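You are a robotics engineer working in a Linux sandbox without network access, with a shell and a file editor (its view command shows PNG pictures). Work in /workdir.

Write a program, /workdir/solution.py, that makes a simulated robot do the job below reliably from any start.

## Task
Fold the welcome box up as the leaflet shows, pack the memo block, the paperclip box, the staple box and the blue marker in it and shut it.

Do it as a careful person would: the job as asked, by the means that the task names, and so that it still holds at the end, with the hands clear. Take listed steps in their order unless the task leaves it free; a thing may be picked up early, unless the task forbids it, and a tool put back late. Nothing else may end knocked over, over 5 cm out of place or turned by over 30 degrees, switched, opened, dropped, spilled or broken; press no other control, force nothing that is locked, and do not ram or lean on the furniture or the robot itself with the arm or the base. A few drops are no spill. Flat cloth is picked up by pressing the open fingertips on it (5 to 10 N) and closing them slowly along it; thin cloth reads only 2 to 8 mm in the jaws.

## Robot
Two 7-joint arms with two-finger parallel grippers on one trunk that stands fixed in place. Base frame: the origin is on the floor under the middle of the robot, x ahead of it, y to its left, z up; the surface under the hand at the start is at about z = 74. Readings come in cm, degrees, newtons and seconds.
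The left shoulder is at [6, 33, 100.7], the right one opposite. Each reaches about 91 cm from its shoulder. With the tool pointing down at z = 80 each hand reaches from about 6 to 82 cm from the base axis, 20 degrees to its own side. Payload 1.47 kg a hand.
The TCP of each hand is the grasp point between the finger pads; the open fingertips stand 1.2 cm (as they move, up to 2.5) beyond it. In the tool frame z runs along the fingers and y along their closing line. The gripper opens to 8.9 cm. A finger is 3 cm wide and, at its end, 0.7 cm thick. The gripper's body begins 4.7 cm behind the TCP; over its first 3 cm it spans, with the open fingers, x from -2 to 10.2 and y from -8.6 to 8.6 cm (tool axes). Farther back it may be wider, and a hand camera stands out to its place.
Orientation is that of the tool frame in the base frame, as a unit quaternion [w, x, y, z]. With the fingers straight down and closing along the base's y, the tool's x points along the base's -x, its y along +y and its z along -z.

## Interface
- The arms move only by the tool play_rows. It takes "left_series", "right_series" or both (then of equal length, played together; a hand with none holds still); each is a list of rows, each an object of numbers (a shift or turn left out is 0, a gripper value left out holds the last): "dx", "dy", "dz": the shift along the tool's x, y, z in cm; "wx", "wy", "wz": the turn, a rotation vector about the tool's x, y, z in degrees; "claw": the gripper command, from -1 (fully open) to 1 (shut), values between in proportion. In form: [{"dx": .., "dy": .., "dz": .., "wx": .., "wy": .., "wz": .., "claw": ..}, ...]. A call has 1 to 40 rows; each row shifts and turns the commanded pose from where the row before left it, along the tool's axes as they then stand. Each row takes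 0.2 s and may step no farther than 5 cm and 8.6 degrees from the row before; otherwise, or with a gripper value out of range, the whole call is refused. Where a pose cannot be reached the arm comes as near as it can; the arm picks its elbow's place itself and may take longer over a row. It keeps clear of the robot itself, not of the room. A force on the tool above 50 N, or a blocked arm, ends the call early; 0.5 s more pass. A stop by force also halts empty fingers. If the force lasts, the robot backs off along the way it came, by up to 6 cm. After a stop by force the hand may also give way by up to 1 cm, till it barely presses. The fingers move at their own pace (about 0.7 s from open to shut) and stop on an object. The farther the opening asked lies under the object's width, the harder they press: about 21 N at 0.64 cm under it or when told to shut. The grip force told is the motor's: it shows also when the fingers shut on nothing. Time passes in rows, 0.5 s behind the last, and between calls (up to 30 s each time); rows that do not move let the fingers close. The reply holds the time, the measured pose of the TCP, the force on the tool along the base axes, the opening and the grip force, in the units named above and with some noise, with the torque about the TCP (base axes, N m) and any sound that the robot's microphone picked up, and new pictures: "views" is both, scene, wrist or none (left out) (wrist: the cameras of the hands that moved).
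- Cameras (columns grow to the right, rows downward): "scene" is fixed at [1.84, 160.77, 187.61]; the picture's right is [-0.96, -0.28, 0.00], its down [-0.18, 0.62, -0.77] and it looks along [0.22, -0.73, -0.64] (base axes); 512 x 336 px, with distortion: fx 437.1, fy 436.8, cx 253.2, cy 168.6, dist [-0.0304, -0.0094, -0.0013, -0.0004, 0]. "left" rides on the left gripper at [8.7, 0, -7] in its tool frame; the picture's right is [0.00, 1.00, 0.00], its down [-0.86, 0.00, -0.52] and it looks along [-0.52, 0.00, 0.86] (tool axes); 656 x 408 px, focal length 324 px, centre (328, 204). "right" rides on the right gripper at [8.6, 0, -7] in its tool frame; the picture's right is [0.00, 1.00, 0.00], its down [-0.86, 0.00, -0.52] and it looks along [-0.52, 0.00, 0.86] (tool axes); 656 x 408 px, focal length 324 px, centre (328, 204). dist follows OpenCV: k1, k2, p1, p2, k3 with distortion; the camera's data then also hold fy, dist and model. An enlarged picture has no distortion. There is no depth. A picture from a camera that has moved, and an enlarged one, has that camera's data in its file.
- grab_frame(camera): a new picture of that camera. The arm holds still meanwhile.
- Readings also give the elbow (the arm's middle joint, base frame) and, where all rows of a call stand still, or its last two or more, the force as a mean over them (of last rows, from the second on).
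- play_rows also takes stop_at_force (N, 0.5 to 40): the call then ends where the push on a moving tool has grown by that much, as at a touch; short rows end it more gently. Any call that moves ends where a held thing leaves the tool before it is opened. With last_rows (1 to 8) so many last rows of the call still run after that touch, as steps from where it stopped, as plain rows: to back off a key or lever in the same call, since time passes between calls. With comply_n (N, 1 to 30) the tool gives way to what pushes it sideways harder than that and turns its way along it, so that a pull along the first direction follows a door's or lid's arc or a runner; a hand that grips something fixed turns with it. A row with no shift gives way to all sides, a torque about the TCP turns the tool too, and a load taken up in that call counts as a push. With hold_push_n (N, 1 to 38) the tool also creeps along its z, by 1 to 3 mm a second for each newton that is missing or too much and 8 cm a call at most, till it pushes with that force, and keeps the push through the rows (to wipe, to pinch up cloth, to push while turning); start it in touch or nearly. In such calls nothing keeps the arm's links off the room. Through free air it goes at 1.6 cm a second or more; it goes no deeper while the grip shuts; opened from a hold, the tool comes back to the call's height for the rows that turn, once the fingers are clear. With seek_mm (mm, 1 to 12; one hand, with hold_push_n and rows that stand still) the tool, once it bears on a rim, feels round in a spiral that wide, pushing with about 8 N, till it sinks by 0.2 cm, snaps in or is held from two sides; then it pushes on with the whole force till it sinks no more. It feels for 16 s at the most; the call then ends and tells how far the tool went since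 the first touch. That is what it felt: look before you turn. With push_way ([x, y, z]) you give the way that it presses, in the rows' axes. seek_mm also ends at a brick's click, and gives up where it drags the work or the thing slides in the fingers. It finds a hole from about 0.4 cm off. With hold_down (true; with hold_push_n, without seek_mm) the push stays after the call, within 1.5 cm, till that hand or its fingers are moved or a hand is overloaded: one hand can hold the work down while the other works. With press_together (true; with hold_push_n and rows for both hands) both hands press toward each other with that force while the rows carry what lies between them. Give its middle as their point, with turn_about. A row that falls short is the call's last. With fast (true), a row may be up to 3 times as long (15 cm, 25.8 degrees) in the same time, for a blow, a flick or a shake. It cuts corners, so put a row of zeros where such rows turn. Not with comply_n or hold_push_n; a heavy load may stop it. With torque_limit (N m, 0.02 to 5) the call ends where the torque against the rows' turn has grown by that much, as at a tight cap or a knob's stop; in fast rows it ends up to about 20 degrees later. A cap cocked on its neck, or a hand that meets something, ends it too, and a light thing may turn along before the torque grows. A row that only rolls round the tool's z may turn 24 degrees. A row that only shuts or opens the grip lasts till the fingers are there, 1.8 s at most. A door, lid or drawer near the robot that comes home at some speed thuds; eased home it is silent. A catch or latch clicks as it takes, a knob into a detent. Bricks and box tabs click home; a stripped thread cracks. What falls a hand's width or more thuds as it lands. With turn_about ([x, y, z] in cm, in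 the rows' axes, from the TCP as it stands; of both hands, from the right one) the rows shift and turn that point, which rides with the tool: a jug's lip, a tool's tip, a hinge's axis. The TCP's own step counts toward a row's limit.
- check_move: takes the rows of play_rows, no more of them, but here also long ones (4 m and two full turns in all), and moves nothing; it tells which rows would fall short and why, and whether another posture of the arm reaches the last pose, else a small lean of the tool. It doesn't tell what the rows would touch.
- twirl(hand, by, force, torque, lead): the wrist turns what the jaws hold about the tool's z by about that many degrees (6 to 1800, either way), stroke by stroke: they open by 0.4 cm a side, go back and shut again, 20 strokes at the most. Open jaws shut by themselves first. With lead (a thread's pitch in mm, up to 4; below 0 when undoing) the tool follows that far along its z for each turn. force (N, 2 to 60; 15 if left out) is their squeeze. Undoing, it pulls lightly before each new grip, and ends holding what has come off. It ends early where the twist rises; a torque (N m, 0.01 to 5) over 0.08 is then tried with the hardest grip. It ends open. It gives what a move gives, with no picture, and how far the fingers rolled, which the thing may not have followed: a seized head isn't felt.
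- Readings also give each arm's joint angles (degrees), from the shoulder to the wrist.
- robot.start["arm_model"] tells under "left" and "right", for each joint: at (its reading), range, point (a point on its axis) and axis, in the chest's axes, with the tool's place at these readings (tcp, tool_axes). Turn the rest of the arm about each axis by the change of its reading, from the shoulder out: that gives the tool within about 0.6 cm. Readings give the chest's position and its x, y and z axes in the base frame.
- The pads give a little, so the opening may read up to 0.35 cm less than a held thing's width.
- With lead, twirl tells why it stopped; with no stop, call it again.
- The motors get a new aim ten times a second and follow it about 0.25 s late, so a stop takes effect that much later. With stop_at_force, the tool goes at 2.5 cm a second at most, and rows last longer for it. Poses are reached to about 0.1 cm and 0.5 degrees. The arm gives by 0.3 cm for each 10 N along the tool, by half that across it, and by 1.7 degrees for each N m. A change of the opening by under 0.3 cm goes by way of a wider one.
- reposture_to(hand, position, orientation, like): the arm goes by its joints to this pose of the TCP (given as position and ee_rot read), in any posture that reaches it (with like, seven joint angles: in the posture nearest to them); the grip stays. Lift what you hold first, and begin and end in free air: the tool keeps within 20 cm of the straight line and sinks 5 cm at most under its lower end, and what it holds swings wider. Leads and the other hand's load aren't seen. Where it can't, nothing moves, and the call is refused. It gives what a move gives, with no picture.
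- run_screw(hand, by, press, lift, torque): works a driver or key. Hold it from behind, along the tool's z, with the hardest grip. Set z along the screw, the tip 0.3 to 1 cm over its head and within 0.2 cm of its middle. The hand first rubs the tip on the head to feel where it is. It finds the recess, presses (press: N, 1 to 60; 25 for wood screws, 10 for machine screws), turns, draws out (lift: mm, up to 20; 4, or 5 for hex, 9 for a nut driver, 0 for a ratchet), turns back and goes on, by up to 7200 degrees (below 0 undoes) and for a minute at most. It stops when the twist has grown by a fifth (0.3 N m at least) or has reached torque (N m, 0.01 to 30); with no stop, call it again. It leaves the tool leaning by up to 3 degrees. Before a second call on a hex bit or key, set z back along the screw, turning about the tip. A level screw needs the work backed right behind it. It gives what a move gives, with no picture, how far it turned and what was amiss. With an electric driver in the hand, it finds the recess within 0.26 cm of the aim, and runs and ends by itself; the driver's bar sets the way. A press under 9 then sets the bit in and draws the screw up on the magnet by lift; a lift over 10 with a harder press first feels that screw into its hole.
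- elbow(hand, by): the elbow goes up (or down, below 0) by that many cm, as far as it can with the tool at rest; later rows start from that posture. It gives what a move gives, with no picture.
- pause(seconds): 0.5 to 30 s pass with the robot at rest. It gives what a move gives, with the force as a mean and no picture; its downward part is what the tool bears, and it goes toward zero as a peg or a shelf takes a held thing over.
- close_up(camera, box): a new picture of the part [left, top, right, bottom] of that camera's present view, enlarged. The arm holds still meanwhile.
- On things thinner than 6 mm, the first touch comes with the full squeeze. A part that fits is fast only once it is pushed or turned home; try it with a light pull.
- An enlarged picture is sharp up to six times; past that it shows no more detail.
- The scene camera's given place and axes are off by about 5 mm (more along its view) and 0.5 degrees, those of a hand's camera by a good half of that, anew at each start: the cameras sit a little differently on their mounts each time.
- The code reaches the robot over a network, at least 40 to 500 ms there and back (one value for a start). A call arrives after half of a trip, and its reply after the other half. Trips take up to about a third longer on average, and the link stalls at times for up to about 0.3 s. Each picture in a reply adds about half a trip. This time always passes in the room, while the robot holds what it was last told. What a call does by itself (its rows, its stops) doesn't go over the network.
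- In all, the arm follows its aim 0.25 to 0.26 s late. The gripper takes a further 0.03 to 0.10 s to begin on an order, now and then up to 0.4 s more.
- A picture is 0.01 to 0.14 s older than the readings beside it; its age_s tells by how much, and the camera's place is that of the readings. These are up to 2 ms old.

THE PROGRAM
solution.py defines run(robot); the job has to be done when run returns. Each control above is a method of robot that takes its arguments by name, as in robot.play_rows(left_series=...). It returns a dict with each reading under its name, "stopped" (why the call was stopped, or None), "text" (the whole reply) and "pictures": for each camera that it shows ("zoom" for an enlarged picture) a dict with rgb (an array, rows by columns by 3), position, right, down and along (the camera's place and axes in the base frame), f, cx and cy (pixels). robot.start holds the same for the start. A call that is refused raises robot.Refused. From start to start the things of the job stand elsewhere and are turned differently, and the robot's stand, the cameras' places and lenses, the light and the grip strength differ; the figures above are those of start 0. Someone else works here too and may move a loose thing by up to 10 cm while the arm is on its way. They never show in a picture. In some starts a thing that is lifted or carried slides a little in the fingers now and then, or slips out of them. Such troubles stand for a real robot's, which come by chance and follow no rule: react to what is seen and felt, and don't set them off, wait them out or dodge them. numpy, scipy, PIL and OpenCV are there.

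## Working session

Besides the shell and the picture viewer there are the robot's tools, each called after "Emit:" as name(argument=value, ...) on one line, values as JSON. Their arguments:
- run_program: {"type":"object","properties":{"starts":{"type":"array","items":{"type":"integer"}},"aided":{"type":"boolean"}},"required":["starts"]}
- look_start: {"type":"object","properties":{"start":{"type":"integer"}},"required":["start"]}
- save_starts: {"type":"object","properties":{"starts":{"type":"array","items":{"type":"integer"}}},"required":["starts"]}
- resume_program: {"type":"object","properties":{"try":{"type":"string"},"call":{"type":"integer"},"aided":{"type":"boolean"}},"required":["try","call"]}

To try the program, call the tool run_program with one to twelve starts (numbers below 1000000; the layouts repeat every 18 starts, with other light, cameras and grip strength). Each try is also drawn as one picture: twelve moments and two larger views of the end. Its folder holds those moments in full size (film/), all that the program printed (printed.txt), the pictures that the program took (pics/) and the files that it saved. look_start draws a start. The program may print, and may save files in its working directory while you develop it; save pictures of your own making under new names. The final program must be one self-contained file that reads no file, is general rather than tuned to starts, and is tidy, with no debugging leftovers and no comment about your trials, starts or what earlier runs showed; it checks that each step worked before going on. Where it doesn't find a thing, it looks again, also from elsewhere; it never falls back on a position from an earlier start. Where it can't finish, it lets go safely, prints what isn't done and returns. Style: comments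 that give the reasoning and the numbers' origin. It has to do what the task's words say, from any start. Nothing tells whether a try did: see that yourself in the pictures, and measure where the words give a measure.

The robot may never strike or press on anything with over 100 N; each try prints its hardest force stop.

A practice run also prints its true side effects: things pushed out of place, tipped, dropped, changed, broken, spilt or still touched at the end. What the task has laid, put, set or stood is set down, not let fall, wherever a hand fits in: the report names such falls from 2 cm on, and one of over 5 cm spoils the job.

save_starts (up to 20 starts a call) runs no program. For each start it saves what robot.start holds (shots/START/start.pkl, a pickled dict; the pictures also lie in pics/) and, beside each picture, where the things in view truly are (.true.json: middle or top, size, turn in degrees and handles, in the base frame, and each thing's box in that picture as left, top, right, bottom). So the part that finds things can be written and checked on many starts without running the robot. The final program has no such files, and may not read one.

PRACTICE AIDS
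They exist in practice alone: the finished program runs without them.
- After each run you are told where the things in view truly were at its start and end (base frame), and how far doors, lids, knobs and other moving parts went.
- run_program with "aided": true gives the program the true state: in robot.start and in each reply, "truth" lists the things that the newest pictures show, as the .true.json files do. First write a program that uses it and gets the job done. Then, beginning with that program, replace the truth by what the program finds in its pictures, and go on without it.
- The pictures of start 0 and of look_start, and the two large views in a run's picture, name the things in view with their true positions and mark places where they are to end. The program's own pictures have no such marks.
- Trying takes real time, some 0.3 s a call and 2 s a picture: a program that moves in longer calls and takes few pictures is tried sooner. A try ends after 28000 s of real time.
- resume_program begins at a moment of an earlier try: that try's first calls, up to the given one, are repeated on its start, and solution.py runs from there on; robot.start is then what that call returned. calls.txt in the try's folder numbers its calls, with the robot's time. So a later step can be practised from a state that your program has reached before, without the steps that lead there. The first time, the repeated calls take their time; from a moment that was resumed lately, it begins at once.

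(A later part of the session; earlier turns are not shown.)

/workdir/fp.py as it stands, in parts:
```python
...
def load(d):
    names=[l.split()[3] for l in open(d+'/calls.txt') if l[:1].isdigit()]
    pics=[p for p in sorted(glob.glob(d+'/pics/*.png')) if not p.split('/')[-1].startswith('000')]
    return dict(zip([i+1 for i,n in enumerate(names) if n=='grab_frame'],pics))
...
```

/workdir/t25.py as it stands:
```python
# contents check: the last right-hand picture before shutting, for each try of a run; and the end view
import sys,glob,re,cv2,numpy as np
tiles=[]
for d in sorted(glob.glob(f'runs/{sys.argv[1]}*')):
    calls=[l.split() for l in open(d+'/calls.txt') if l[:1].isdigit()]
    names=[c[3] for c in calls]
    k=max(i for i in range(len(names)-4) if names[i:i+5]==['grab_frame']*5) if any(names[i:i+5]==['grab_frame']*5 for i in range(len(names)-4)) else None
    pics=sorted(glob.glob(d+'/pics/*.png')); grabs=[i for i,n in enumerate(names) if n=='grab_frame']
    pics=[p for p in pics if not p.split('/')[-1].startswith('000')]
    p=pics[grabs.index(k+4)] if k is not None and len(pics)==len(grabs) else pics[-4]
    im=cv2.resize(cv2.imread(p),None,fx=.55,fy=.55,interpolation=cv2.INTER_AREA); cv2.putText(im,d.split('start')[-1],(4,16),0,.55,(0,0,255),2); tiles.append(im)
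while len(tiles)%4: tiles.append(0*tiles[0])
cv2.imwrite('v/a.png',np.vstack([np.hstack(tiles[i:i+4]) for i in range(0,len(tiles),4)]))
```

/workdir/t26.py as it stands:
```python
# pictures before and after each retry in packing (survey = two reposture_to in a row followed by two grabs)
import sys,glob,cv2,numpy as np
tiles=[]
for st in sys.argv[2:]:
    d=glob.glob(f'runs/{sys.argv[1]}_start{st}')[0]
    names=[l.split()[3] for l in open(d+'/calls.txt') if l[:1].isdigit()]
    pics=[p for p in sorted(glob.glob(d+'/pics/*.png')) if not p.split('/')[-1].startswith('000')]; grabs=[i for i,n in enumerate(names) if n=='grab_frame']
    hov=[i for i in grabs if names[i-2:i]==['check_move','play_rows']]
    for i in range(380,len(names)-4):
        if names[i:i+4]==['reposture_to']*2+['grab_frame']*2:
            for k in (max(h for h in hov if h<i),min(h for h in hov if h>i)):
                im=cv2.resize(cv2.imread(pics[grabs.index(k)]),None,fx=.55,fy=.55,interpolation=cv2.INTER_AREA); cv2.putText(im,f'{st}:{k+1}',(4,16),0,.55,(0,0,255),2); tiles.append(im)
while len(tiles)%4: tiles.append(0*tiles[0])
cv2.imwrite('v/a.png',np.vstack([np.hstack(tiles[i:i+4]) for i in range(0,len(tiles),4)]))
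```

Emit:
run_program(starts=[300026,639993,639994,639995,639996,639997,639998,639999,640001,640007,640010])

```text
start 300026: the program ran to its end; ended at 1078 s after 545 calls; force stops 0; side effects: none; picture: runs/067_start300026/film.png
truly, at the start (base frame, cm): welcome box middle [40.1, 21.3, 74.1], turned -7.0 degrees; memo block middle [44.8, -14.9, 75.3], turned -27.0 degrees; welcome box inside top [40.2, 21.5, 74.3], turned -7.0 degrees; paperclip box middle [38.2, -7.7, 75.4], turned -111.0 degrees; staple box middle [35.5, -14.8, 75.3], turned -118.0 degrees; blue marker middle [53.0, -18.2, 75.3], turned 158.0 degrees; stationery tray middle [44.4, -14.7, 74.7], turned -115.0 degrees; blue marker cap middle [51.1, -22.6, 75.3], turned 158.0 degrees; welcome box inner wall middle [38.1, 4.0, 74.1], turned to -0.0 degrees (shut 90.0, open 0.0); welcome box front wall middle [38.8, 9.7, 74.1], turned to -0.0 degrees (shut 90.0, open 0.0); welcome box right side middle [52.3, 19.9, 74.1], turned to 0.0 degrees (shut 90.0, open 0.0); welcome box wall top middle [38.4, 6.8, 74.1], turned to -0.0 degrees (shut 90.0, open 0.0); welcome box right front ear middle [50.9, 8.2, 74.1], turned to -0.0 degrees (shut 90.0, open 0.0); welcome box back wall middle [41.5, 33.0, 74.1], turned to -0.0 degrees (shut 90.0, open 0.0); welcome box left side middle [28.0, 22.8, 74.1], turned to 0.0 degrees (shut 90.0, open 0.0); welcome box right back ear middle [53.6, 31.5, 74.1], turned to 0.0 degrees (shut 90.0, open 0.0)
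truly, at the end (base frame, cm): welcome box wall top middle [39.6, 16.2, 79.2], turned to 91.1 degrees (shut 90.0, open 0.0); welcome box lid flap middle [39.4, 17.0, 77.2], turned to 87.4 degrees (shut 90.0, open 0.0); welcome box front wall middle [39.7, 15.8, 76.7], turned to 89.4 degrees (shut 90.0, open 0.0); welcome box inner wall middle [39.5, 16.5, 76.7], turned to 88.1 degrees (shut 90.0, open 0.0); welcome box lid middle [37.0, 25.3, 79.3], turned to 92.2 degrees (shut 90.0, open 0.0); welcome box left side middle [27.9, 22.0, 76.7], turned to 89.7 degrees (shut 90.0, open 0.0); welcome box right side middle [46.5, 27.4, 76.7], turned to 89.4 degrees (shut 90.0, open 0.0); welcome box back wall middle [34.6, 33.6, 76.7], turned to 87.6 degrees (shut 90.0, open 0.0); stationery tray middle [44.4, -14.7, 74.7], turned -115.0 degrees; welcome box leaflet middle [70.0, 21.6, 87.3], turned -90.0 degrees
truly, parts that move: welcome box inner wall turns from 90 (shut) to 0 (open) degrees: -0 at the start, -0 to 109.6 on the way, 88.1 at the end; welcome box front wall turns from 90 (shut) to 0 (open) degrees: -0 at the start, -0 to 90.7 on the way, 89.4 at the end; welcome box right side turns from 90 (shut) to 0 (open) degrees: 0 at the start, 0 to 146.6 on the way, 89.4 at the end; welcome box wall top turns from 90 (shut) to 0 (open) degrees: -0 at the start, -0 to 97.4 on the way, 91.1 at the end; welcome box right front ear turns from 90 (shut) to 0 (open) degrees: -0 at the start, -27.9 to 160.5 on the way, 89.6 at the end; welcome box back wall turns from 90 (shut) to 0 (open) degrees: -0 at the start, -0 to 90.8 on the way, 87.6 at the end; welcome box left side turns from 90 (shut) to 0 (open) degrees: 0 at the start, 0 to 148.6 on the way, 89.7 at the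 end; welcome box right back ear turns from 90 (shut) to 0 (open) degrees: 0 at the start, -27.9 to 159.4 on the way, 90 at the end
The box is folded, packed and shut.

start 639993: the program ran to its end; ended at 948 s after 532 calls; force stops 0; side effects: none; picture: runs/067_start639993/film.png
truly, at the start (base frame, cm): welcome box middle [40.0, 8.8, 74.1], turned 13.0 degrees; memo block middle [46.4, -31.4, 75.3], turned -114.0 degrees; welcome box inside top [40.0, 8.9, 74.3], turned 13.0 degrees; paperclip box middle [53.3, -24.5, 75.4], turned 162.0 degrees; staple box middle [46.1, -22.1, 75.3], turned 155.0 degrees; blue marker middle [43.5, -39.7, 75.3], turned 71.0 degrees; welcome box front wall middle [42.7, -2.7, 74.1], turned to -0.0 degrees (shut 90.0, open 0.0); welcome box wall top middle [43.3, -5.5, 74.1], turned to -0.0 degrees (shut 90.0, open 0.0); welcome box right front ear middle [54.5, 0.1, 74.1], turned to -0.0 degrees (shut 90.0, open 0.0); welcome box inner wall middle [44.0, -8.2, 74.1], turned to -0.0 degrees (shut 90.0, open 0.0); blue marker cap middle [39.0, -38.1, 75.3], turned 71.0 degrees; stationery tray middle [46.6, -31.0, 74.7], turned 158.0 degrees; welcome box right side middle [51.9, 11.5, 74.1], turned to 0.0 degrees (shut 90.0, open 0.0); welcome box left front ear middle [30.8, -5.4, 74.1], turned to -0.0 degrees (shut 90.0, open 0.0); welcome box leaflet middle [67.3, 15.6, 87.3], turned -89.0 degrees; welcome box left side middle [28.1, 6.0, 74.1], turned to 0.0 degrees (shut 90.0, open 0.0)
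truly, at the end (base frame, cm): welcome box wall top middle [34.7, 13.8, 79.2], turned to 91.2 degrees (shut 90.0, open 0.0); welcome box lid flap middle [34.7, 14.6, 77.2], turned to 87.3 degrees (shut 90.0, open 0.0); welcome box front wall middle [34.7, 13.4, 76.7], turned to 89.4 degrees (shut 90.0, open 0.0); welcome box inner wall middle [34.7, 14.1, 76.7], turned to 88.0 degrees (shut 90.0, open 0.0); welcome box lid middle [34.2, 23.3, 79.3], turned to 92.4 degrees (shut 90.0, open 0.0); welcome box left lid wing middle [25.4, 22.5, 77.3], turned to 102.5 degrees (shut 90.0, open 0.0); welcome box right side middle [43.8, 23.2, 76.7], turned to 89.8 degrees (shut 90.0, open 0.0); welcome box left side middle [24.5, 22.0, 76.7], turned to 89.6 degrees (shut 90.0, open 0.0); welcome box back wall middle [33.7, 31.9, 76.7], turned to 87.6 degrees (shut 90.0, open 0.0); welcome box leaflet middle [67.3, 15.6, 87.3], turned -89.0 degrees
truly, parts that move: welcome box front wall turns from 90 (shut) to 0 (open) degrees: -0 at the start, -0 to 90.6 on the way, 89.4 at the end; welcome box wall top turns from 90 (shut) to 0 (open) degrees: -0 at the start, -0 to 97.6 on the way, 91.2 at the end; welcome box right front ear turns from 90 (shut) to 0 (open) degrees: -0 at the start, -56.6 to 161.5 on the way, 89.6 at the end; welcome box inner wall turns from 90 (shut) to 0 (open) degrees: -0 at the start, -0 to 109.2 on the way, 88 at the end; welcome box right side turns from 90 (shut) to 0 (open) degrees: 0 at the start, 0 to 154.1 on the way, 89.8 at the end; welcome box left front ear turns from 90 (shut) to 0 (open) degrees: -0 at the start, -33.1 to 159 on the way, 89.6 at the end; welcome box left side turns from 90 (shut) to 0 (open) degrees: 0 at the start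, 0 to 147.9 on the way, 89.6 at the end; welcome box back wall turns from 90 (shut) to 0 (open) degrees: -0 at the start, -0 to 90.9 on the way, 87.6 at the end
The box is folded, packed and shut.

start 639994: the program ran to its end; ended at 964 s after 559 calls; force stops 0; side effects: none; picture: runs/067_start639994/film.png
truly, at the start (base frame, cm): welcome box middle [45.8, 22.1, 74.1], turned 10.0 degrees; memo block middle [57.9, -16.5, 75.3], turned -82.0 degrees; welcome box inside top [45.8, 22.2, 74.3], turned 10.0 degrees; paperclip box middle [60.1, -7.0, 75.4], turned -166.0 degrees; staple box middle [52.7, -8.8, 75.3], turned -173.0 degrees; blue marker middle [59.8, -25.1, 75.3], turned 102.0 degrees; welcome box right side middle [57.9, 24.1, 74.1], turned to 0.0 degrees (shut 90.0, open 0.0); welcome box leaflet middle [72.2, 28.2, 87.3], turned -89.0 degrees; welcome box right front ear middle [59.8, 12.5, 74.1], turned to -0.0 degrees (shut 90.0, open 0.0); welcome box front wall middle [47.8, 10.5, 74.1], turned to -0.0 degrees (shut 90.0, open 0.0); welcome box wall top middle [48.3, 7.7, 74.1], turned to -0.0 degrees (shut 90.0, open 0.0); welcome box inner wall middle [48.8, 4.9, 74.1], turned to -0.0 degrees (shut 90.0, open 0.0); welcome box right back ear middle [55.9, 35.6, 74.1], turned to 0.0 degrees (shut 90.0, open 0.0); welcome box back wall middle [43.8, 33.6, 74.1], turned to -0.0 degrees (shut 90.0, open 0.0); welcome box left side middle [33.8, 20.0, 74.1], turned to 0.0 degrees (shut 90.0, open 0.0); welcome box left front ear middle [35.8, 8.4, 74.1], turned to -0.0 degrees (shut 90.0, open 0.0)
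truly, at the end (base frame, cm): welcome box wall top middle [46.1, 13.7, 79.2], turned to 90.9 degrees (shut 90.0, open 0.0); welcome box lid flap middle [45.7, 14.4, 77.2], turned to 87.5 degrees (shut 90.0, open 0.0); welcome box front wall middle [46.2, 13.4, 76.7], turned to 89.4 degrees (shut 90.0, open 0.0); welcome box inner wall middle [45.9, 14.0, 76.7], turned to 88.3 degrees (shut 90.0, open 0.0); welcome box lid middle [42.3, 22.5, 79.3], turned to 92.2 degrees (shut 90.0, open 0.0); welcome box back wall middle [39.0, 30.4, 76.7], turned to 87.6 degrees (shut 90.0, open 0.0); welcome box left side middle [33.7, 18.0, 76.7], turned to 89.8 degrees (shut 90.0, open 0.0); stationery tray middle [57.8, -16.0, 74.7], turned -170.0 degrees; welcome box right side middle [51.5, 25.6, 76.7], turned to 89.8 degrees (shut 90.0, open 0.0); welcome box leaflet middle [72.2, 28.2, 87.3], turned -89.0 degrees
truly, parts that move: welcome box right side turns from 90 (shut) to 0 (open) degrees: 0 at the start, 0 to 154.2 on the way, 89.8 at the end; welcome box right front ear turns from 90 (shut) to 0 (open) degrees: -0 at the start, -56.8 to 160.2 on the way, 89.6 at the end; welcome box front wall turns from 90 (shut) to 0 (open) degrees: -0 at the start, -0 to 90.6 on the way, 89.4 at the end; welcome box wall top turns from 90 (shut) to 0 (open) degrees: -0 at the start, -0 to 97.6 on the way, 90.9 at the end; welcome box inner wall turns from 90 (shut) to 0 (open) degrees: -0 at the start, -0 to 109.1 on the way, 88.3 at the end; welcome box right back ear turns from 90 (shut) to 0 (open) degrees: 0 at the start, -56.8 to 161.2 on the way, 89.5 at the end; welcome box back wall turns from 90 (shut) to 0 (open) degrees: -0 at the start, -2.4 to 90.8 on the way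, 87.6 at the end; welcome box left side turns from 90 (shut) to 0 (open) degrees: 0 at the start, 0 to 146.8 on the way, 89.8 at the end
Trouble: a finger has landed on the paperclip box or on a neighbour.
The box is folded, packed and shut.

start 639995: the program ran to its end; ended at 968 s after 545 calls; force stops 0; side effects: none; picture: runs/067_start639995/film.png
truly, at the start (base frame, cm): welcome box middle [43.2, 22.4, 74.1], turned -8.0 degrees; memo block middle [48.8, -19.7, 75.3], turned -11.0 degrees; welcome box inside top [43.2, 22.5, 74.3], turned -8.0 degrees; paperclip box middle [40.5, -14.6, 75.4], turned -95.0 degrees; staple box middle [39.8, -22.2, 75.3], turned -102.0 degrees; blue marker middle [57.5, -20.7, 75.3], turned 174.0 degrees; welcome box front wall middle [41.6, 10.7, 74.1], turned to -0.0 degrees (shut 90.0, open 0.0); stationery tray middle [48.3, -19.7, 74.7], turned -99.0 degrees; welcome box wall top middle [41.1, 7.9, 74.1], turned to -0.0 degrees (shut 90.0, open 0.0); welcome box left side middle [31.1, 24.1, 74.1], turned to 0.0 degrees (shut 90.0, open 0.0); welcome box right side middle [55.3, 20.6, 74.1], turned to 0.0 degrees (shut 90.0, open 0.0); welcome box inner wall middle [40.8, 5.1, 74.1], turned to -0.0 degrees (shut 90.0, open 0.0); welcome box left front ear middle [29.5, 12.4, 74.1], turned to -0.0 degrees (shut 90.0, open 0.0); welcome box right front ear middle [53.6, 9.0, 74.1], turned to -0.0 degrees (shut 90.0, open 0.0); welcome box back wall middle [44.8, 34.0, 74.1], turned to -0.0 degrees (shut 90.0, open 0.0); blue marker cap middle [57.0, -25.4, 75.3], turned 174.0 degrees
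truly, at the end (base frame, cm): welcome box wall top middle [44.7, 13.4, 79.2], turned to 90.6 degrees (shut 90.0, open 0.0); welcome box lid flap middle [44.5, 14.2, 77.2], turned to 87.4 degrees (shut 90.0, open 0.0); welcome box front wall middle [44.8, 13.1, 76.7], turned to 89.4 degrees (shut 90.0, open 0.0); welcome box inner wall middle [44.6, 13.8, 76.7], turned to 88.6 degrees (shut 90.0, open 0.0); welcome box lid middle [42.3, 22.7, 79.3], turned to 92.3 degrees (shut 90.0, open 0.0); welcome box back wall middle [40.1, 30.9, 76.7], turned to 87.6 degrees (shut 90.0, open 0.0); welcome box left lid wing middle [33.7, 20.1, 77.3], turned to 99.2 degrees (shut 90.0, open 0.0); welcome box left side middle [33.1, 19.5, 76.7], turned to 89.4 degrees (shut 90.0, open 0.0); welcome box right side middle [51.8, 24.4, 76.7], turned to 89.3 degrees (shut 90.0, open 0.0); stationery tray middle [48.3, -19.7, 74.7], turned -99.0 degrees; welcome box leaflet middle [70.9, 21.0, 87.3], turned -89.0 degrees
truly, parts that move: welcome box front wall turns from 90 (shut) to 0 (open) degrees: -0 at the start, -0 to 90.7 on the way, 89.4 at the end; welcome box wall top turns from 90 (shut) to 0 (open) degrees: -0 at the start, -0 to 97 on the way, 90.6 at the end; welcome box left side turns from 90 (shut) to 0 (open) degrees: 0 at the start, 0 to 146.8 on the way, 89.4 at the end; welcome box right side turns from 90 (shut) to 0 (open) degrees: 0 at the start, 0 to 146.8 on the way, 89.3 at the end; welcome box inner wall turns from 90 (shut) to 0 (open) degrees: -0 at the start, -0 to 109.5 on the way, 88.6 at the end; welcome box left front ear turns from 90 (shut) to 0 (open) degrees: -0 at the start, -28 to 159.9 on the way, 89.6 at the end; welcome box right front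 ear turns from 90 (shut) to 0 (open) degrees: -0 at the start, -28 to 160.4 on the way, 89.6 at the end; welcome box back wall turns from 90 (shut) to 0 (open) degrees: -0 at the start, -0.1 to 90.7 on the way, 87.6 at the end
The box is folded, packed and shut.

start 639996: the program ran to its end; ended at 1056 s after 544 calls; force stops 0; side effects: none; picture: runs/067_start639996/film.png
truly, at the start (base frame, cm): welcome box middle [45.5, 6.1, 74.1], turned 15.0 degrees; memo block middle [51.8, -34.4, 75.3], turned -83.0 degrees; welcome box inside top [45.5, 6.2, 74.3], turned 15.0 degrees; paperclip box middle [54.1, -24.9, 75.4], turned -167.0 degrees; staple box middle [46.7, -26.6, 75.3], turned -174.0 degrees; blue marker middle [53.6, -43.0, 75.3], turned 102.0 degrees; welcome box front wall middle [48.6, -5.3, 74.1], turned to -0.0 degrees (shut 90.0, open 0.0); welcome box right side middle [57.4, 9.2, 74.1], turned to 0.0 degrees (shut 90.0, open 0.0); welcome box back wall middle [42.5, 17.4, 74.1], turned to -0.0 degrees (shut 90.0, open 0.0); welcome box left side middle [33.7, 2.9, 74.1], turned to 0.0 degrees (shut 90.0, open 0.0); welcome box wall top middle [49.3, -8.1, 74.1], turned to -0.0 degrees (shut 90.0, open 0.0); welcome box right front ear middle [60.4, -2.2, 74.1], turned to -0.0 degrees (shut 90.0, open 0.0); welcome box left front ear middle [36.8, -8.4, 74.1], turned to -0.0 degrees (shut 90.0, open 0.0); welcome box right back ear middle [54.3, 20.5, 74.1], turned to 0.0 degrees (shut 90.0, open 0.0); welcome box inner wall middle [50.0, -10.8, 74.1], turned to -0.0 degrees (shut 90.0, open 0.0); welcome box left back ear middle [30.8, 14.2, 74.1], turned to 0.0 degrees (shut 90.0, open 0.0)
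truly, at the end (base frame, cm): welcome box wall top middle [43.0, 14.2, 79.2], turned to 91.6 degrees (shut 90.0, open 0.0); welcome box lid flap middle [42.7, 15.0, 77.2], turned to 87.4 degrees (shut 90.0, open 0.0); welcome box front wall middle [43.0, 13.9, 76.7], turned to 89.4 degrees (shut 90.0, open 0.0); welcome box inner wall middle [42.8, 14.6, 76.7], turned to 87.6 degrees (shut 90.0, open 0.0); welcome box lid middle [40.2, 23.4, 79.3], turned to 92.2 degrees (shut 90.0, open 0.0); welcome box left lid wing middle [31.7, 20.5, 77.3], turned to 97.5 degrees (shut 90.0, open 0.0); welcome box left side middle [31.1, 19.9, 76.7], turned to 89.7 degrees (shut 90.0, open 0.0); welcome box back wall middle [37.7, 31.6, 76.7], turned to 87.6 degrees (shut 90.0, open 0.0); welcome box right side middle [49.7, 25.5, 76.7], turned to 89.9 degrees (shut 90.0, open 0.0); welcome box leaflet middle [74.7, -1.5, 87.3], turned -87.0 degrees
truly, parts that move: welcome box front wall turns from 90 (shut) to 0 (open) degrees: -0 at the start, -0 to 90.6 on the way, 89.4 at the end; welcome box right side turns from 90 (shut) to 0 (open) degrees: 0 at the start, 0 to 152.6 on the way, 89.9 at the end; welcome box back wall turns from 90 (shut) to 0 (open) degrees: -0 at the start, -0.4 to 90.8 on the way, 87.6 at the end; welcome box left side turns from 90 (shut) to 0 (open) degrees: 0 at the start, 0 to 146.7 on the way, 89.7 at the end; welcome box wall top turns from 90 (shut) to 0 (open) degrees: -0 at the start, -0 to 96.8 on the way, 91.6 at the end; welcome box right front ear turns from 90 (shut) to 0 (open) degrees: -0 at the start, -51.2 to 160.5 on the way, 89.6 at the end; welcome box left front ear turns from 90 (shut) to 0 (open) degrees: -0 at the start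, -27.9 to 159.2 on the way, 89.6 at the end; welcome box right back ear turns from 90 (shut) to 0 (open) degrees: 0 at the start, -51.2 to 161.4 on the way, 89.5 at the end
The box is folded, packed and shut.

start 639997: the program ran to its end; ended at 966 s after 525 calls; force stops 0; side effects: none; picture: runs/067_start639997/film.png
truly, at the start (base frame, cm): welcome box middle [49.1, 7.3, 74.1], turned 17.0 degrees; memo block middle [44.2, -32.7, 75.3], turned -52.0 degrees; welcome box inside top [49.1, 7.5, 74.3], turned 17.0 degrees; paperclip box middle [41.3, -23.3, 75.4], turned -136.0 degrees; staple box middle [35.8, -28.6, 75.3], turned -143.0 degrees; blue marker middle [50.1, -39.1, 75.3], turned 132.0 degrees; welcome box front wall middle [52.5, -3.9, 74.1], turned to -0.0 degrees (shut 90.0, open 0.0); welcome box wall top middle [53.3, -6.7, 74.1], turned to -0.0 degrees (shut 90.0, open 0.0); stationery tray middle [43.9, -32.3, 74.7], turned -140.0 degrees; welcome box leaflet middle [75.2, 7.1, 87.3], turned -81.0 degrees; welcome box right front ear middle [64.2, -0.4, 74.1], turned to -0.0 degrees (shut 90.0, open 0.0); welcome box inner wall middle [54.1, -9.4, 74.1], turned to -0.0 degrees (shut 90.0, open 0.0); welcome box right side middle [60.8, 10.8, 74.1], turned to 0.0 degrees (shut 90.0, open 0.0); blue marker cap middle [46.6, -42.3, 75.3], turned 133.0 degrees; welcome box left front ear middle [40.8, -7.4, 74.1], turned to -0.0 degrees (shut 90.0, open 0.0); welcome box left side middle [37.4, 3.9, 74.1], turned to 0.0 degrees (shut 90.0, open 0.0)
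truly, at the end (base frame, cm): welcome box wall top middle [46.3, 9.8, 79.2], turned to 91.6 degrees (shut 90.0, open 0.0); welcome box lid flap middle [46.2, 10.6, 77.5], turned to 88.1 degrees (shut 90.0, open 0.0); welcome box front wall middle [46.3, 9.4, 76.7], turned to 89.4 degrees (shut 90.0, open 0.0); welcome box lid middle [45.0, 19.3, 79.4], turned to 91.4 degrees (shut 90.0, open 0.0); welcome box back wall middle [43.8, 27.7, 76.7], turned to 87.5 degrees (shut 90.0, open 0.0); welcome box left lid wing middle [36.2, 17.7, 77.4], turned to 98.7 degrees (shut 90.0, open 0.0); welcome box left side middle [35.5, 17.3, 76.7], turned to 89.5 degrees (shut 90.0, open 0.0); welcome box right side middle [54.6, 19.8, 76.7], turned to 91.1 degrees (shut 90.0, open 0.0); welcome box leaflet middle [75.3, 7.1, 87.3], turned -81.0 degrees
truly, parts that move: welcome box front wall turns from 90 (shut) to 0 (open) degrees: -0 at the start, -0 to 90.6 on the way, 89.4 at the end; welcome box wall top turns from 90 (shut) to 0 (open) degrees: -0 at the start, -0 to 97.6 on the way, 91.6 at the end; welcome box right front ear turns from 90 (shut) to 0 (open) degrees: -0 at the start, -58.6 to 159.1 on the way, 89.6 at the end; welcome box inner wall turns from 90 (shut) to 0 (open) degrees: -0 at the start, -0 to 109 on the way, 87.6 at the end; welcome box right side turns from 90 (shut) to 0 (open) degrees: 0 at the start, 0 to 154.7 on the way, 91.1 at the end; welcome box left front ear turns from 90 (shut) to 0 (open) degrees: -0 at the start, -30.8 to 160.4 on the way, 89.6 at the end; welcome box left side turns from 90 (shut) to 0 (open) degrees: 0 at the start, 0 to 147.4 on the way, 89.5 at the end; welcome box back wall turns from 90 (shut) to 0 (open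) degrees: -0 at the start, -0.1 to 90.8 on the way, 87.5 at the end
The box is folded, packed and shut.

start 639998: the program ran to its end; ended at 929 s after 521 calls; force stops 0; side effects: none; picture: runs/067_start639998/film.png
truly, at the start (base frame, cm): welcome box middle [38.3, 21.5, 74.1], turned -20.0 degrees; memo block middle [34.6, -21.5, 75.3], turned -128.0 degrees; welcome box inside top [38.3, 21.6, 74.3], turned -20.0 degrees; paperclip box middle [42.9, -16.4, 75.4], turned 148.0 degrees; staple box middle [36.4, -12.4, 75.3], turned 141.0 degrees; blue marker middle [29.8, -28.8, 75.3], turned 57.0 degrees; welcome box right front ear middle [45.8, 6.3, 74.1], turned to -0.0 degrees (shut 90.0, open 0.0); welcome box right side middle [49.8, 17.3, 74.1], turned to 0.0 degrees (shut 90.0, open 0.0); welcome box front wall middle [34.3, 10.4, 74.1], turned to -0.0 degrees (shut 90.0, open 0.0); welcome box wall top middle [33.3, 7.7, 74.1], turned to -0.0 degrees (shut 90.0, open 0.0); welcome box inner wall middle [32.3, 5.1, 74.1], turned to -0.0 degrees (shut 90.0, open 0.0); welcome box leaflet middle [69.7, 10.9, 87.3], turned -107.0 degrees; blue plug middle [53.3, -37.8, 74.6], turned 0.0 degrees; welcome box right back ear middle [53.7, 28.3, 74.1], turned to 0.0 degrees (shut 90.0, open 0.0); stationery tray middle [34.8, -21.1, 74.7], turned 144.0 degrees; red plug middle [45.5, -46.8, 74.6], turned 0.0 degrees
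truly, at the end (base frame, cm): welcome box wall top middle [32.7, 9.5, 79.2], turned to 90.9 degrees (shut 90.0, open 0.0); welcome box lid flap middle [32.7, 10.4, 77.2], turned to 87.3 degrees (shut 90.0, open 0.0); welcome box front wall middle [32.7, 9.2, 76.7], turned to 89.4 degrees (shut 90.0, open 0.0); welcome box inner wall middle [32.7, 9.9, 76.7], turned to 88.3 degrees (shut 90.0, open 0.0); welcome box lid middle [33.1, 19.1, 79.3], turned to 92.3 degrees (shut 90.0, open 0.0); welcome box left lid wing middle [24.2, 19.1, 77.3], turned to 99.9 degrees (shut 90.0, open 0.0); welcome box right side middle [42.7, 18.0, 76.7], turned to 89.9 degrees (shut 90.0, open 0.0); welcome box left side middle [23.4, 18.7, 76.7], turned to 89.7 degrees (shut 90.0, open 0.0); welcome box back wall middle [33.4, 27.6, 76.7], turned to 87.6 degrees (shut 90.0, open 0.0); stationery tray middle [34.8, -21.1, 74.7], turned 144.0 degrees
truly, parts that move: welcome box right front ear turns from 90 (shut) to 0 (open) degrees: -0 at the start, -58.6 to 161.3 on the way, 89.6 at the end; welcome box right side turns from 90 (shut) to 0 (open) degrees: 0 at the start, 0 to 154.7 on the way, 89.9 at the end; welcome box front wall turns from 90 (shut) to 0 (open) degrees: -0 at the start, -0 to 90.7 on the way, 89.4 at the end; welcome box wall top turns from 90 (shut) to 0 (open) degrees: -0 at the start, -0 to 97.5 on the way, 90.9 at the end; welcome box inner wall turns from 90 (shut) to 0 (open) degrees: -0 at the start, -0 to 109.4 on the way, 88.3 at the end; welcome box right back ear turns from 90 (shut) to 0 (open) degrees: 0 at the start, -58.5 to 159.8 on the way, 89.5 at the end; welcome box back wall turns from 90 (shut) to 0 (open) degrees: -0 at the start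, -0.2 to 90.8 on the way, 87.6 at the end; welcome box left front ear turns from 90 (shut) to 0 (open) degrees: -0 at the start, -44.3 to 160.1 on the way, 89.6 at the end
The box is folded, packed and shut.

start 639999: the program ran to its end; ended at 996 s after 535 calls; force stops 0; side effects: none; picture: runs/067_start639999/film.png
truly, at the start (base frame, cm): welcome box middle [39.0, 11.4, 74.1], turned 12.0 degrees; memo block middle [42.2, -28.1, 75.3], turned 38.0 degrees; welcome box inside top [39.0, 11.6, 74.3], turned 12.0 degrees; paperclip box middle [32.8, -30.9, 75.4], turned -46.0 degrees; staple box middle [38.1, -36.5, 75.3], turned -53.0 degrees; blue marker middle [48.7, -22.2, 75.3], turned -138.0 degrees; welcome box right front ear middle [53.4, 2.5, 74.1], turned to -0.0 degrees (shut 90.0, open 0.0); welcome box front wall middle [41.5, -0.1, 74.1], turned to -0.0 degrees (shut 90.0, open 0.0); welcome box wall top middle [42.1, -2.9, 74.1], turned to -0.0 degrees (shut 90.0, open 0.0); welcome box inner wall middle [42.7, -5.7, 74.1], turned to -0.0 degrees (shut 90.0, open 0.0); blue plug middle [53.3, -47.8, 74.6], turned 0.0 degrees; welcome box right side middle [51.0, 14.0, 74.1], turned to 0.0 degrees (shut 90.0, open 0.0); red plug middle [45.5, -56.8, 74.6], turned 0.0 degrees; welcome box leaflet middle [69.2, 15.3, 87.3], turned -86.0 degrees; black plug middle [57.2, -51.8, 74.6], turned 0.0 degrees; yellow plug middle [49.4, -58.6, 74.6], turned 0.0 degrees
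truly, at the end (base frame, cm): welcome box wall top middle [42.5, 13.7, 79.2], turned to 91.0 degrees (shut 90.0, open 0.0); welcome box front wall middle [42.6, 13.3, 76.7], turned to 89.4 degrees (shut 90.0, open 0.0); welcome box lid flap middle [42.3, 14.5, 77.1], turned to 87.1 degrees (shut 90.0, open 0.0); welcome box inner wall middle [42.4, 14.1, 76.7], turned to 88.2 degrees (shut 90.0, open 0.0); welcome box lid middle [40.8, 23.1, 79.2], turned to 92.6 degrees (shut 90.0, open 0.0); welcome box back wall middle [39.2, 31.5, 76.7], turned to 87.6 degrees (shut 90.0, open 0.0); welcome box left lid wing middle [32.2, 21.2, 77.3], turned to 101.6 degrees (shut 90.0, open 0.0); welcome box leaflet middle [69.2, 15.3, 87.3], turned -86.0 degrees; welcome box left side middle [31.4, 20.6, 76.7], turned to 89.7 degrees (shut 90.0, open 0.0); welcome box right side middle [50.4, 24.1, 76.7], turned to 89.9 degrees (shut 90.0, open 0.0)
truly, parts that move: welcome box right front ear turns from 90 (shut) to 0 (open) degrees: -0 at the start, -42.4 to 160.4 on the way, 89.6 at the end; welcome box front wall turns from 90 (shut) to 0 (open) degrees: -0 at the start, -0 to 90.7 on the way, 89.4 at the end; welcome box wall top turns from 90 (shut) to 0 (open) degrees: -0 at the start, -0 to 97.9 on the way, 91 at the end; welcome box inner wall turns from 90 (shut) to 0 (open) degrees: -0 at the start, -0 to 110 on the way, 88.2 at the end; welcome box right side turns from 90 (shut) to 0 (open) degrees: 0 at the start, 0 to 150.2 on the way, 89.9 at the end; welcome box left front ear turns from 90 (shut) to 0 (open) degrees: -0 at the start, -37.2 to 161 on the way, 89.6 at the end; welcome box left side turns from 90 (shut) to 0 (open) degrees: 0 at the start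, 0 to 148.9 on the way, 89.7 at the end; welcome box right lid wing turns from 90 (shut) to 0 (open) degrees: 0 at the start, -0.4 to 168.9 on the way, 100.2 at the end
The box is folded, packed and shut.

start 640001: the program ran to its end; ended at 990 s after 521 calls; force stops 0; side effects: none; picture: runs/067_start640001/film.png
truly, at the start (base frame, cm): welcome box middle [40.8, 19.8, 74.1], turned -17.0 degrees; memo block middle [34.6, -21.6, 75.3], turned 70.0 degrees; welcome box inside top [40.8, 19.9, 74.3], turned -17.0 degrees; paperclip box middle [28.2, -29.0, 75.4], turned -14.0 degrees; staple box middle [35.6, -30.9, 75.3], turned -21.0 degrees; blue marker middle [36.9, -13.2, 75.3], turned -106.0 degrees; welcome box front wall middle [37.3, 8.6, 74.1], turned to -0.0 degrees (shut 90.0, open 0.0); welcome box right side middle [52.4, 16.1, 74.1], turned to 0.0 degrees (shut 90.0, open 0.0); welcome box right front ear middle [48.9, 4.9, 74.1], turned to -0.0 degrees (shut 90.0, open 0.0); welcome box wall top middle [36.4, 5.8, 74.1], turned to -0.0 degrees (shut 90.0, open 0.0); welcome box leaflet middle [68.8, 9.1, 87.3], turned -103.0 degrees; stationery tray middle [34.5, -22.1, 74.7], turned -18.0 degrees; welcome box inner wall middle [35.6, 3.1, 74.1], turned to -0.0 degrees (shut 90.0, open 0.0); blue marker cap middle [41.5, -14.5, 75.3], turned -105.0 degrees; welcome box back wall middle [44.2, 31.0, 74.1], turned to -0.0 degrees (shut 90.0, open 0.0); welcome box right back ear middle [55.9, 27.3, 74.1], turned to 0.0 degrees (shut 90.0, open 0.0)
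truly, at the end (base frame, cm): welcome box wall top middle [41.1, 11.3, 79.2], turned to 91.6 degrees (shut 90.0, open 0.0); welcome box lid flap middle [41.0, 12.1, 77.2], turned to 87.5 degrees (shut 90.0, open 0.0); welcome box front wall middle [41.1, 11.0, 76.7], turned to 89.4 degrees (shut 90.0, open 0.0); welcome box inner wall middle [41.0, 11.7, 76.7], turned to 87.6 degrees (shut 90.0, open 0.0); welcome box lid middle [39.8, 20.8, 79.3], turned to 92.2 degrees (shut 90.0, open 0.0); welcome box leaflet middle [68.8, 9.1, 87.3], turned -103.0 degrees; welcome box back wall middle [38.5, 29.2, 76.7], turned to 87.5 degrees (shut 90.0, open 0.0); welcome box left lid wing middle [31.0, 19.1, 77.3], turned to 98.0 degrees (shut 90.0, open 0.0); welcome box right side middle [49.4, 21.4, 76.7], turned to 90.2 degrees (shut 90.0, open 0.0); welcome box left side middle [30.3, 18.7, 76.7], turned to 90.1 degrees (shut 90.0, open 0.0); stationery tray middle [34.5, -22.1, 74.7], turned -18.0 degrees
truly, parts that move: welcome box front wall turns from 90 (shut) to 0 (open) degrees: -0 at the start, -0 to 90.7 on the way, 89.4 at the end; welcome box right side turns from 90 (shut) to 0 (open) degrees: 0 at the start, 0 to 155.3 on the way, 90.2 at the end; welcome box right front ear turns from 90 (shut) to 0 (open) degrees: -0 at the start, -60.7 to 156.6 on the way, 89.6 at the end; welcome box wall top turns from 90 (shut) to 0 (open) degrees: -0 at the start, -0 to 97.8 on the way, 91.6 at the end; welcome box inner wall turns from 90 (shut) to 0 (open) degrees: -0 at the start, -0 to 109.9 on the way, 87.6 at the end; welcome box back wall turns from 90 (shut) to 0 (open) degrees: -0 at the start, -0.2 to 90.8 on the way, 87.5 at the end; welcome box right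 back ear turns from 90 (shut) to 0 (open) degrees: 0 at the start, -60.7 to 160.4 on the way, 89.5 at the end; welcome box lid turns from 90 (shut) to 0 (open) degrees: 0 at the start, -2.8 to 92.2 on the way, 92.2 at the end
The box is folded, packed and shut.

start 640007: the program ran to its end; ended at 948 s after 531 calls; force stops 0; side effects: none; picture: runs/067_start640007/film.png
truly, at the start (base frame, cm): welcome box middle [48.1, 29.4, 74.1], turned -7.0 degrees; memo block middle [47.8, -12.1, 75.3], turned -172.0 degrees; welcome box inside top [48.1, 29.6, 74.3], turned -7.0 degrees; paperclip box middle [57.4, -14.2, 75.4], turned 104.0 degrees; staple box middle [55.5, -6.8, 75.3], turned 97.0 degrees; blue marker middle [39.3, -14.0, 75.3], turned 13.0 degrees; blue marker cap middle [38.3, -9.3, 75.3], turned 13.0 degrees; welcome box front wall middle [46.6, 17.8, 74.1], turned to -0.0 degrees (shut 90.0, open 0.0); welcome box wall top middle [46.3, 14.9, 74.1], turned to -0.0 degrees (shut 90.0, open 0.0); welcome box inner wall middle [45.9, 12.1, 74.1], turned to -0.0 degrees (shut 90.0, open 0.0); welcome box left front ear middle [34.5, 19.3, 74.1], turned to -0.0 degrees (shut 90.0, open 0.0); stationery tray middle [48.3, -12.0, 74.7], turned 100.0 degrees; welcome box left side middle [36.0, 31.0, 74.1], turned to 0.0 degrees (shut 90.0, open 0.0); welcome box right front ear middle [58.7, 16.3, 74.1], turned to -0.0 degrees (shut 90.0, open 0.0); welcome box right side middle [60.2, 27.9, 74.1], turned to 0.0 degrees (shut 90.0, open 0.0); welcome box back wall middle [49.6, 41.1, 74.1], turned to -0.0 degrees (shut 90.0, open 0.0)
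truly, at the end (base frame, cm): welcome box wall top middle [45.3, 12.0, 79.2], turned to 90.8 degrees (shut 90.0, open 0.0); welcome box lid flap middle [45.2, 12.9, 77.4], turned to 88.2 degrees (shut 90.0, open 0.0); welcome box front wall middle [45.4, 11.7, 76.7], turned to 89.4 degrees (shut 90.0, open 0.0); welcome box inner wall middle [45.3, 12.4, 76.7], turned to 88.4 degrees (shut 90.0, open 0.0); welcome box lid middle [43.9, 21.5, 79.4], turned to 91.4 degrees (shut 90.0, open 0.0); stationery tray middle [48.3, -12.0, 74.7], turned 100.0 degrees; welcome box back wall middle [42.6, 30.0, 76.7], turned to 87.6 degrees (shut 90.0, open 0.0); welcome box left side middle [34.4, 19.3, 76.7], turned to 89.8 degrees (shut 90.0, open 0.0); welcome box right side middle [53.5, 22.3, 76.7], turned to 90.0 degrees (shut 90.0, open 0.0); welcome box leaflet middle [73.9, 33.3, 87.3], turned -99.0 degrees
truly, parts that move: welcome box front wall turns from 90 (shut) to 0 (open) degrees: -0 at the start, -0 to 90.6 on the way, 89.4 at the end; welcome box wall top turns from 90 (shut) to 0 (open) degrees: -0 at the start, -0 to 97.6 on the way, 90.8 at the end; welcome box inner wall turns from 90 (shut) to 0 (open) degrees: -0 at the start, -0 to 109.8 on the way, 88.4 at the end; welcome box left front ear turns from 90 (shut) to 0 (open) degrees: -0 at the start, -38 to 160.4 on the way, 89.6 at the end; welcome box left side turns from 90 (shut) to 0 (open) degrees: 0 at the start, 0 to 149 on the way, 89.8 at the end; welcome box right front ear turns from 90 (shut) to 0 (open) degrees: -0 at the start, -58.7 to 159.5 on the way, 89.6 at the end; welcome box right side turns from 90 (shut) to 0 (open) degrees: 0 at the start, 0 to 154.7 on the way, 90 at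 the end; welcome box back wall turns from 90 (shut) to 0 (open) degrees: -0 at the start, -0.1 to 90.9 on the way, 87.6 at the end
The box is folded, packed and shut.

start 640010: the program ran to its end; ended at 992 s after 527 calls; force stops 0; side effects: none; picture: runs/067_start640010/film.png
truly, at the start (base frame, cm): welcome box middle [40.1, 21.3, 74.1], turned -7.0 degrees; memo block middle [44.8, -14.9, 75.3], turned -27.0 degrees; welcome box inside top [40.2, 21.5, 74.3], turned -7.0 degrees; paperclip box middle [38.2, -7.7, 75.4], turned -111.0 degrees; staple box middle [35.5, -14.8, 75.3], turned -118.0 degrees; blue marker middle [53.0, -18.2, 75.3], turned 158.0 degrees; welcome box front wall middle [38.8, 9.7, 74.1], turned to -0.0 degrees (shut 90.0, open 0.0); welcome box right side middle [52.3, 19.9, 74.1], turned to 0.0 degrees (shut 90.0, open 0.0); welcome box wall top middle [38.4, 6.8, 74.1], turned to -0.0 degrees (shut 90.0, open 0.0); welcome box right front ear middle [50.9, 8.2, 74.1], turned to -0.0 degrees (shut 90.0, open 0.0); welcome box inner wall middle [38.1, 4.0, 74.1], turned to -0.0 degrees (shut 90.0, open 0.0); welcome box back wall middle [41.5, 33.0, 74.1], turned to -0.0 degrees (shut 90.0, open 0.0); welcome box left side middle [28.0, 22.8, 74.1], turned to 0.0 degrees (shut 90.0, open 0.0); welcome box left front ear middle [26.6, 11.1, 74.1], turned to -0.0 degrees (shut 90.0, open 0.0); welcome box right back ear middle [53.6, 31.5, 74.1], turned to 0.0 degrees (shut 90.0, open 0.0); welcome box leaflet middle [69.9, 21.6, 87.3], turned -90.0 degrees
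truly, at the end (base frame, cm): welcome box wall top middle [40.1, 14.7, 79.2], turned to 91.2 degrees (shut 90.0, open 0.0); welcome box lid flap middle [39.9, 15.5, 77.3], turned to 87.6 degrees (shut 90.0, open 0.0); welcome box front wall middle [40.1, 14.3, 76.7], turned to 89.4 degrees (shut 90.0, open 0.0); welcome box inner wall middle [40.0, 15.0, 76.7], turned to 88.0 degrees (shut 90.0, open 0.0); welcome box lid middle [38.7, 24.1, 79.3], turned to 92.0 degrees (shut 90.0, open 0.0); welcome box left lid wing middle [29.9, 22.5, 77.3], turned to 96.6 degrees (shut 90.0, open 0.0); welcome box back wall middle [37.5, 32.6, 76.7], turned to 87.5 degrees (shut 90.0, open 0.0); welcome box right side middle [48.3, 24.8, 76.7], turned to 90.5 degrees (shut 90.0, open 0.0); welcome box left side middle [29.2, 22.1, 76.7], turned to 89.5 degrees (shut 90.0, open 0.0); stationery tray middle [44.4, -14.7, 74.7], turned -115.0 degrees; welcome box leaflet middle [69.9, 21.6, 87.3], turned -90.0 degrees
truly, parts that move: welcome box front wall turns from 90 (shut) to 0 (open) degrees: -0 at the start, -0 to 90.7 on the way, 89.4 at the end; welcome box right side turns from 90 (shut) to 0 (open) degrees: 0 at the start, 0 to 154.6 on the way, 90.5 at the end; welcome box wall top turns from 90 (shut) to 0 (open) degrees: -0 at the start, -0 to 97.3 on the way, 91.2 at the end; welcome box right front ear turns from 90 (shut) to 0 (open) degrees: -0 at the start, -58.3 to 159.9 on the way, 89.6 at the end; welcome box inner wall turns from 90 (shut) to 0 (open) degrees: -0 at the start, -0 to 109 on the way, 88 at the end; welcome box back wall turns from 90 (shut) to 0 (open) degrees: -0 at the start, -2.4 to 90.8 on the way, 87.5 at the end; welcome box left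 side turns from 90 (shut) to 0 (open) degrees: 0 at the start, 0 to 146.9 on the way, 89.5 at the end; welcome box left front ear turns from 90 (shut) to 0 (open) degrees: -0 at the start, -28.3 to 160.7 on the way, 89.6 at the end
The box is folded, packed and shut.
```

```bash
cd /workdir; cmp solution.py runs/067_start640010/solution.py && echo same; cp solution.py old/final_d_verified.py; python3 t25.py 067; cp v/a.png v/contents.png; python3 t26.py 067 639994; cp v/a.png v/retry.png; python3 - <<'E'
import glob,cv2,numpy as np,fp
t=[]
for d in sorted(glob.glob('runs/067_*')):
    m=fp.load(d); im=cv2.resize(cv2.imread(m[max(m)]),None,fx=.55,fy=.55,interpolation=cv2.INTER_AREA); cv2.putText(im,d[14:],(4,16),0,.55,(0,0,255),2); t.append(im)
t.append(0*t[0]); cv2.imwrite('v/ends.png',np.vstack([np.hstack(t[i:i+4]) for i in (0,4,8)]))
E
```

```text
same
```

View /workdir/v/contents.png

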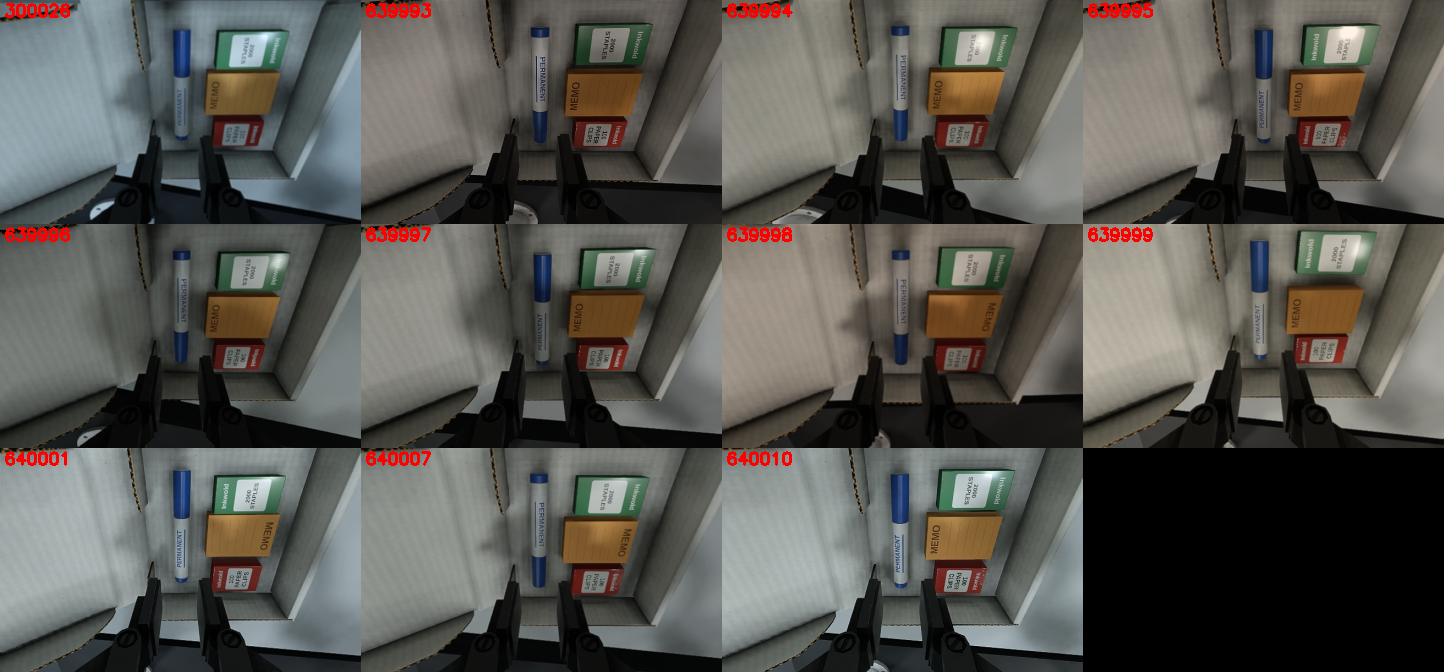

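View /workdir/v/ends.png

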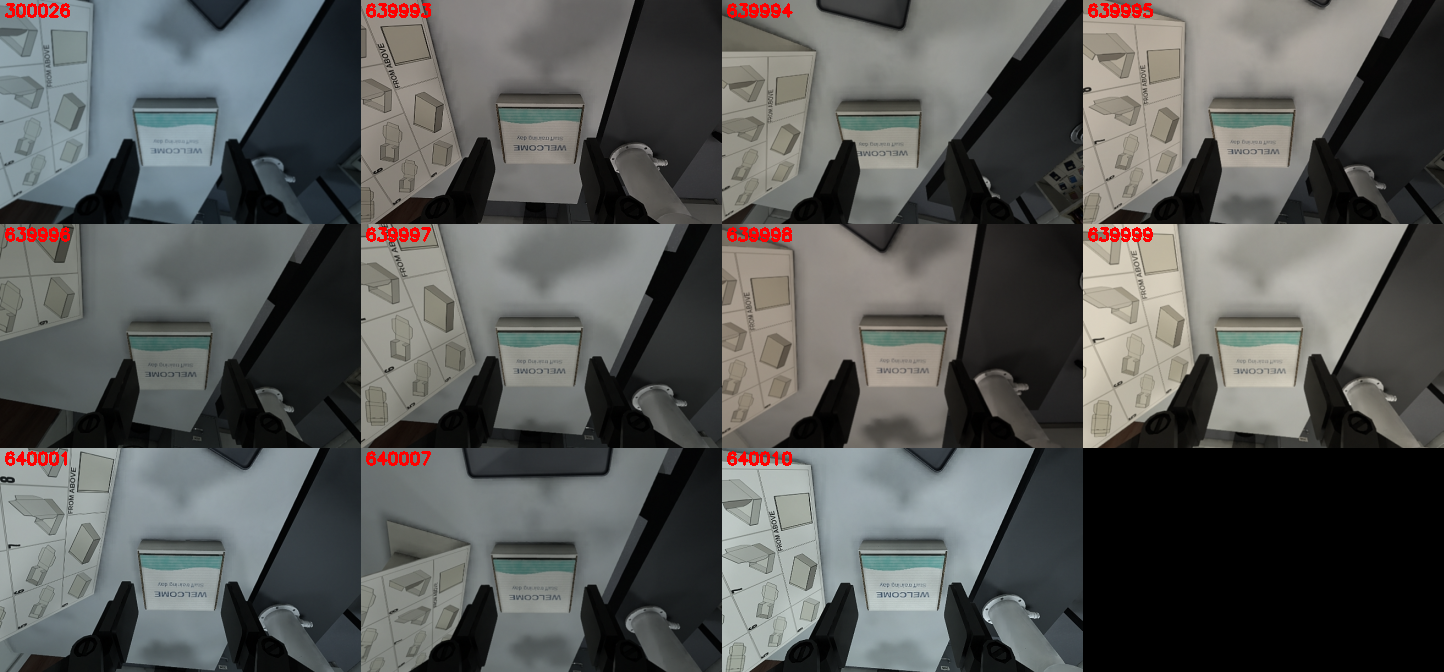

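View /workdir/v/retry.png

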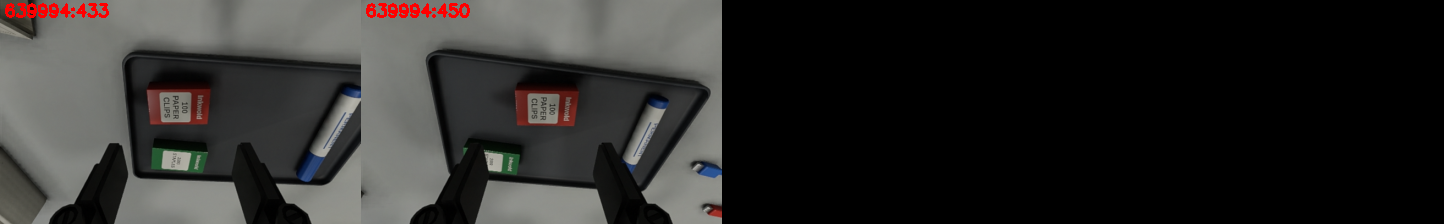

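```bash
cd /workdir && cmp solution.py old/final_d_verified.py && echo identical && python3 -m py_compile solution.py && echo compiles && wc -l solution.py && grep -n "truth\|open(\|pickle\|imwrite\|np.load" solution.py | head
```

```text
identical
compiles
1747 solution.py
```

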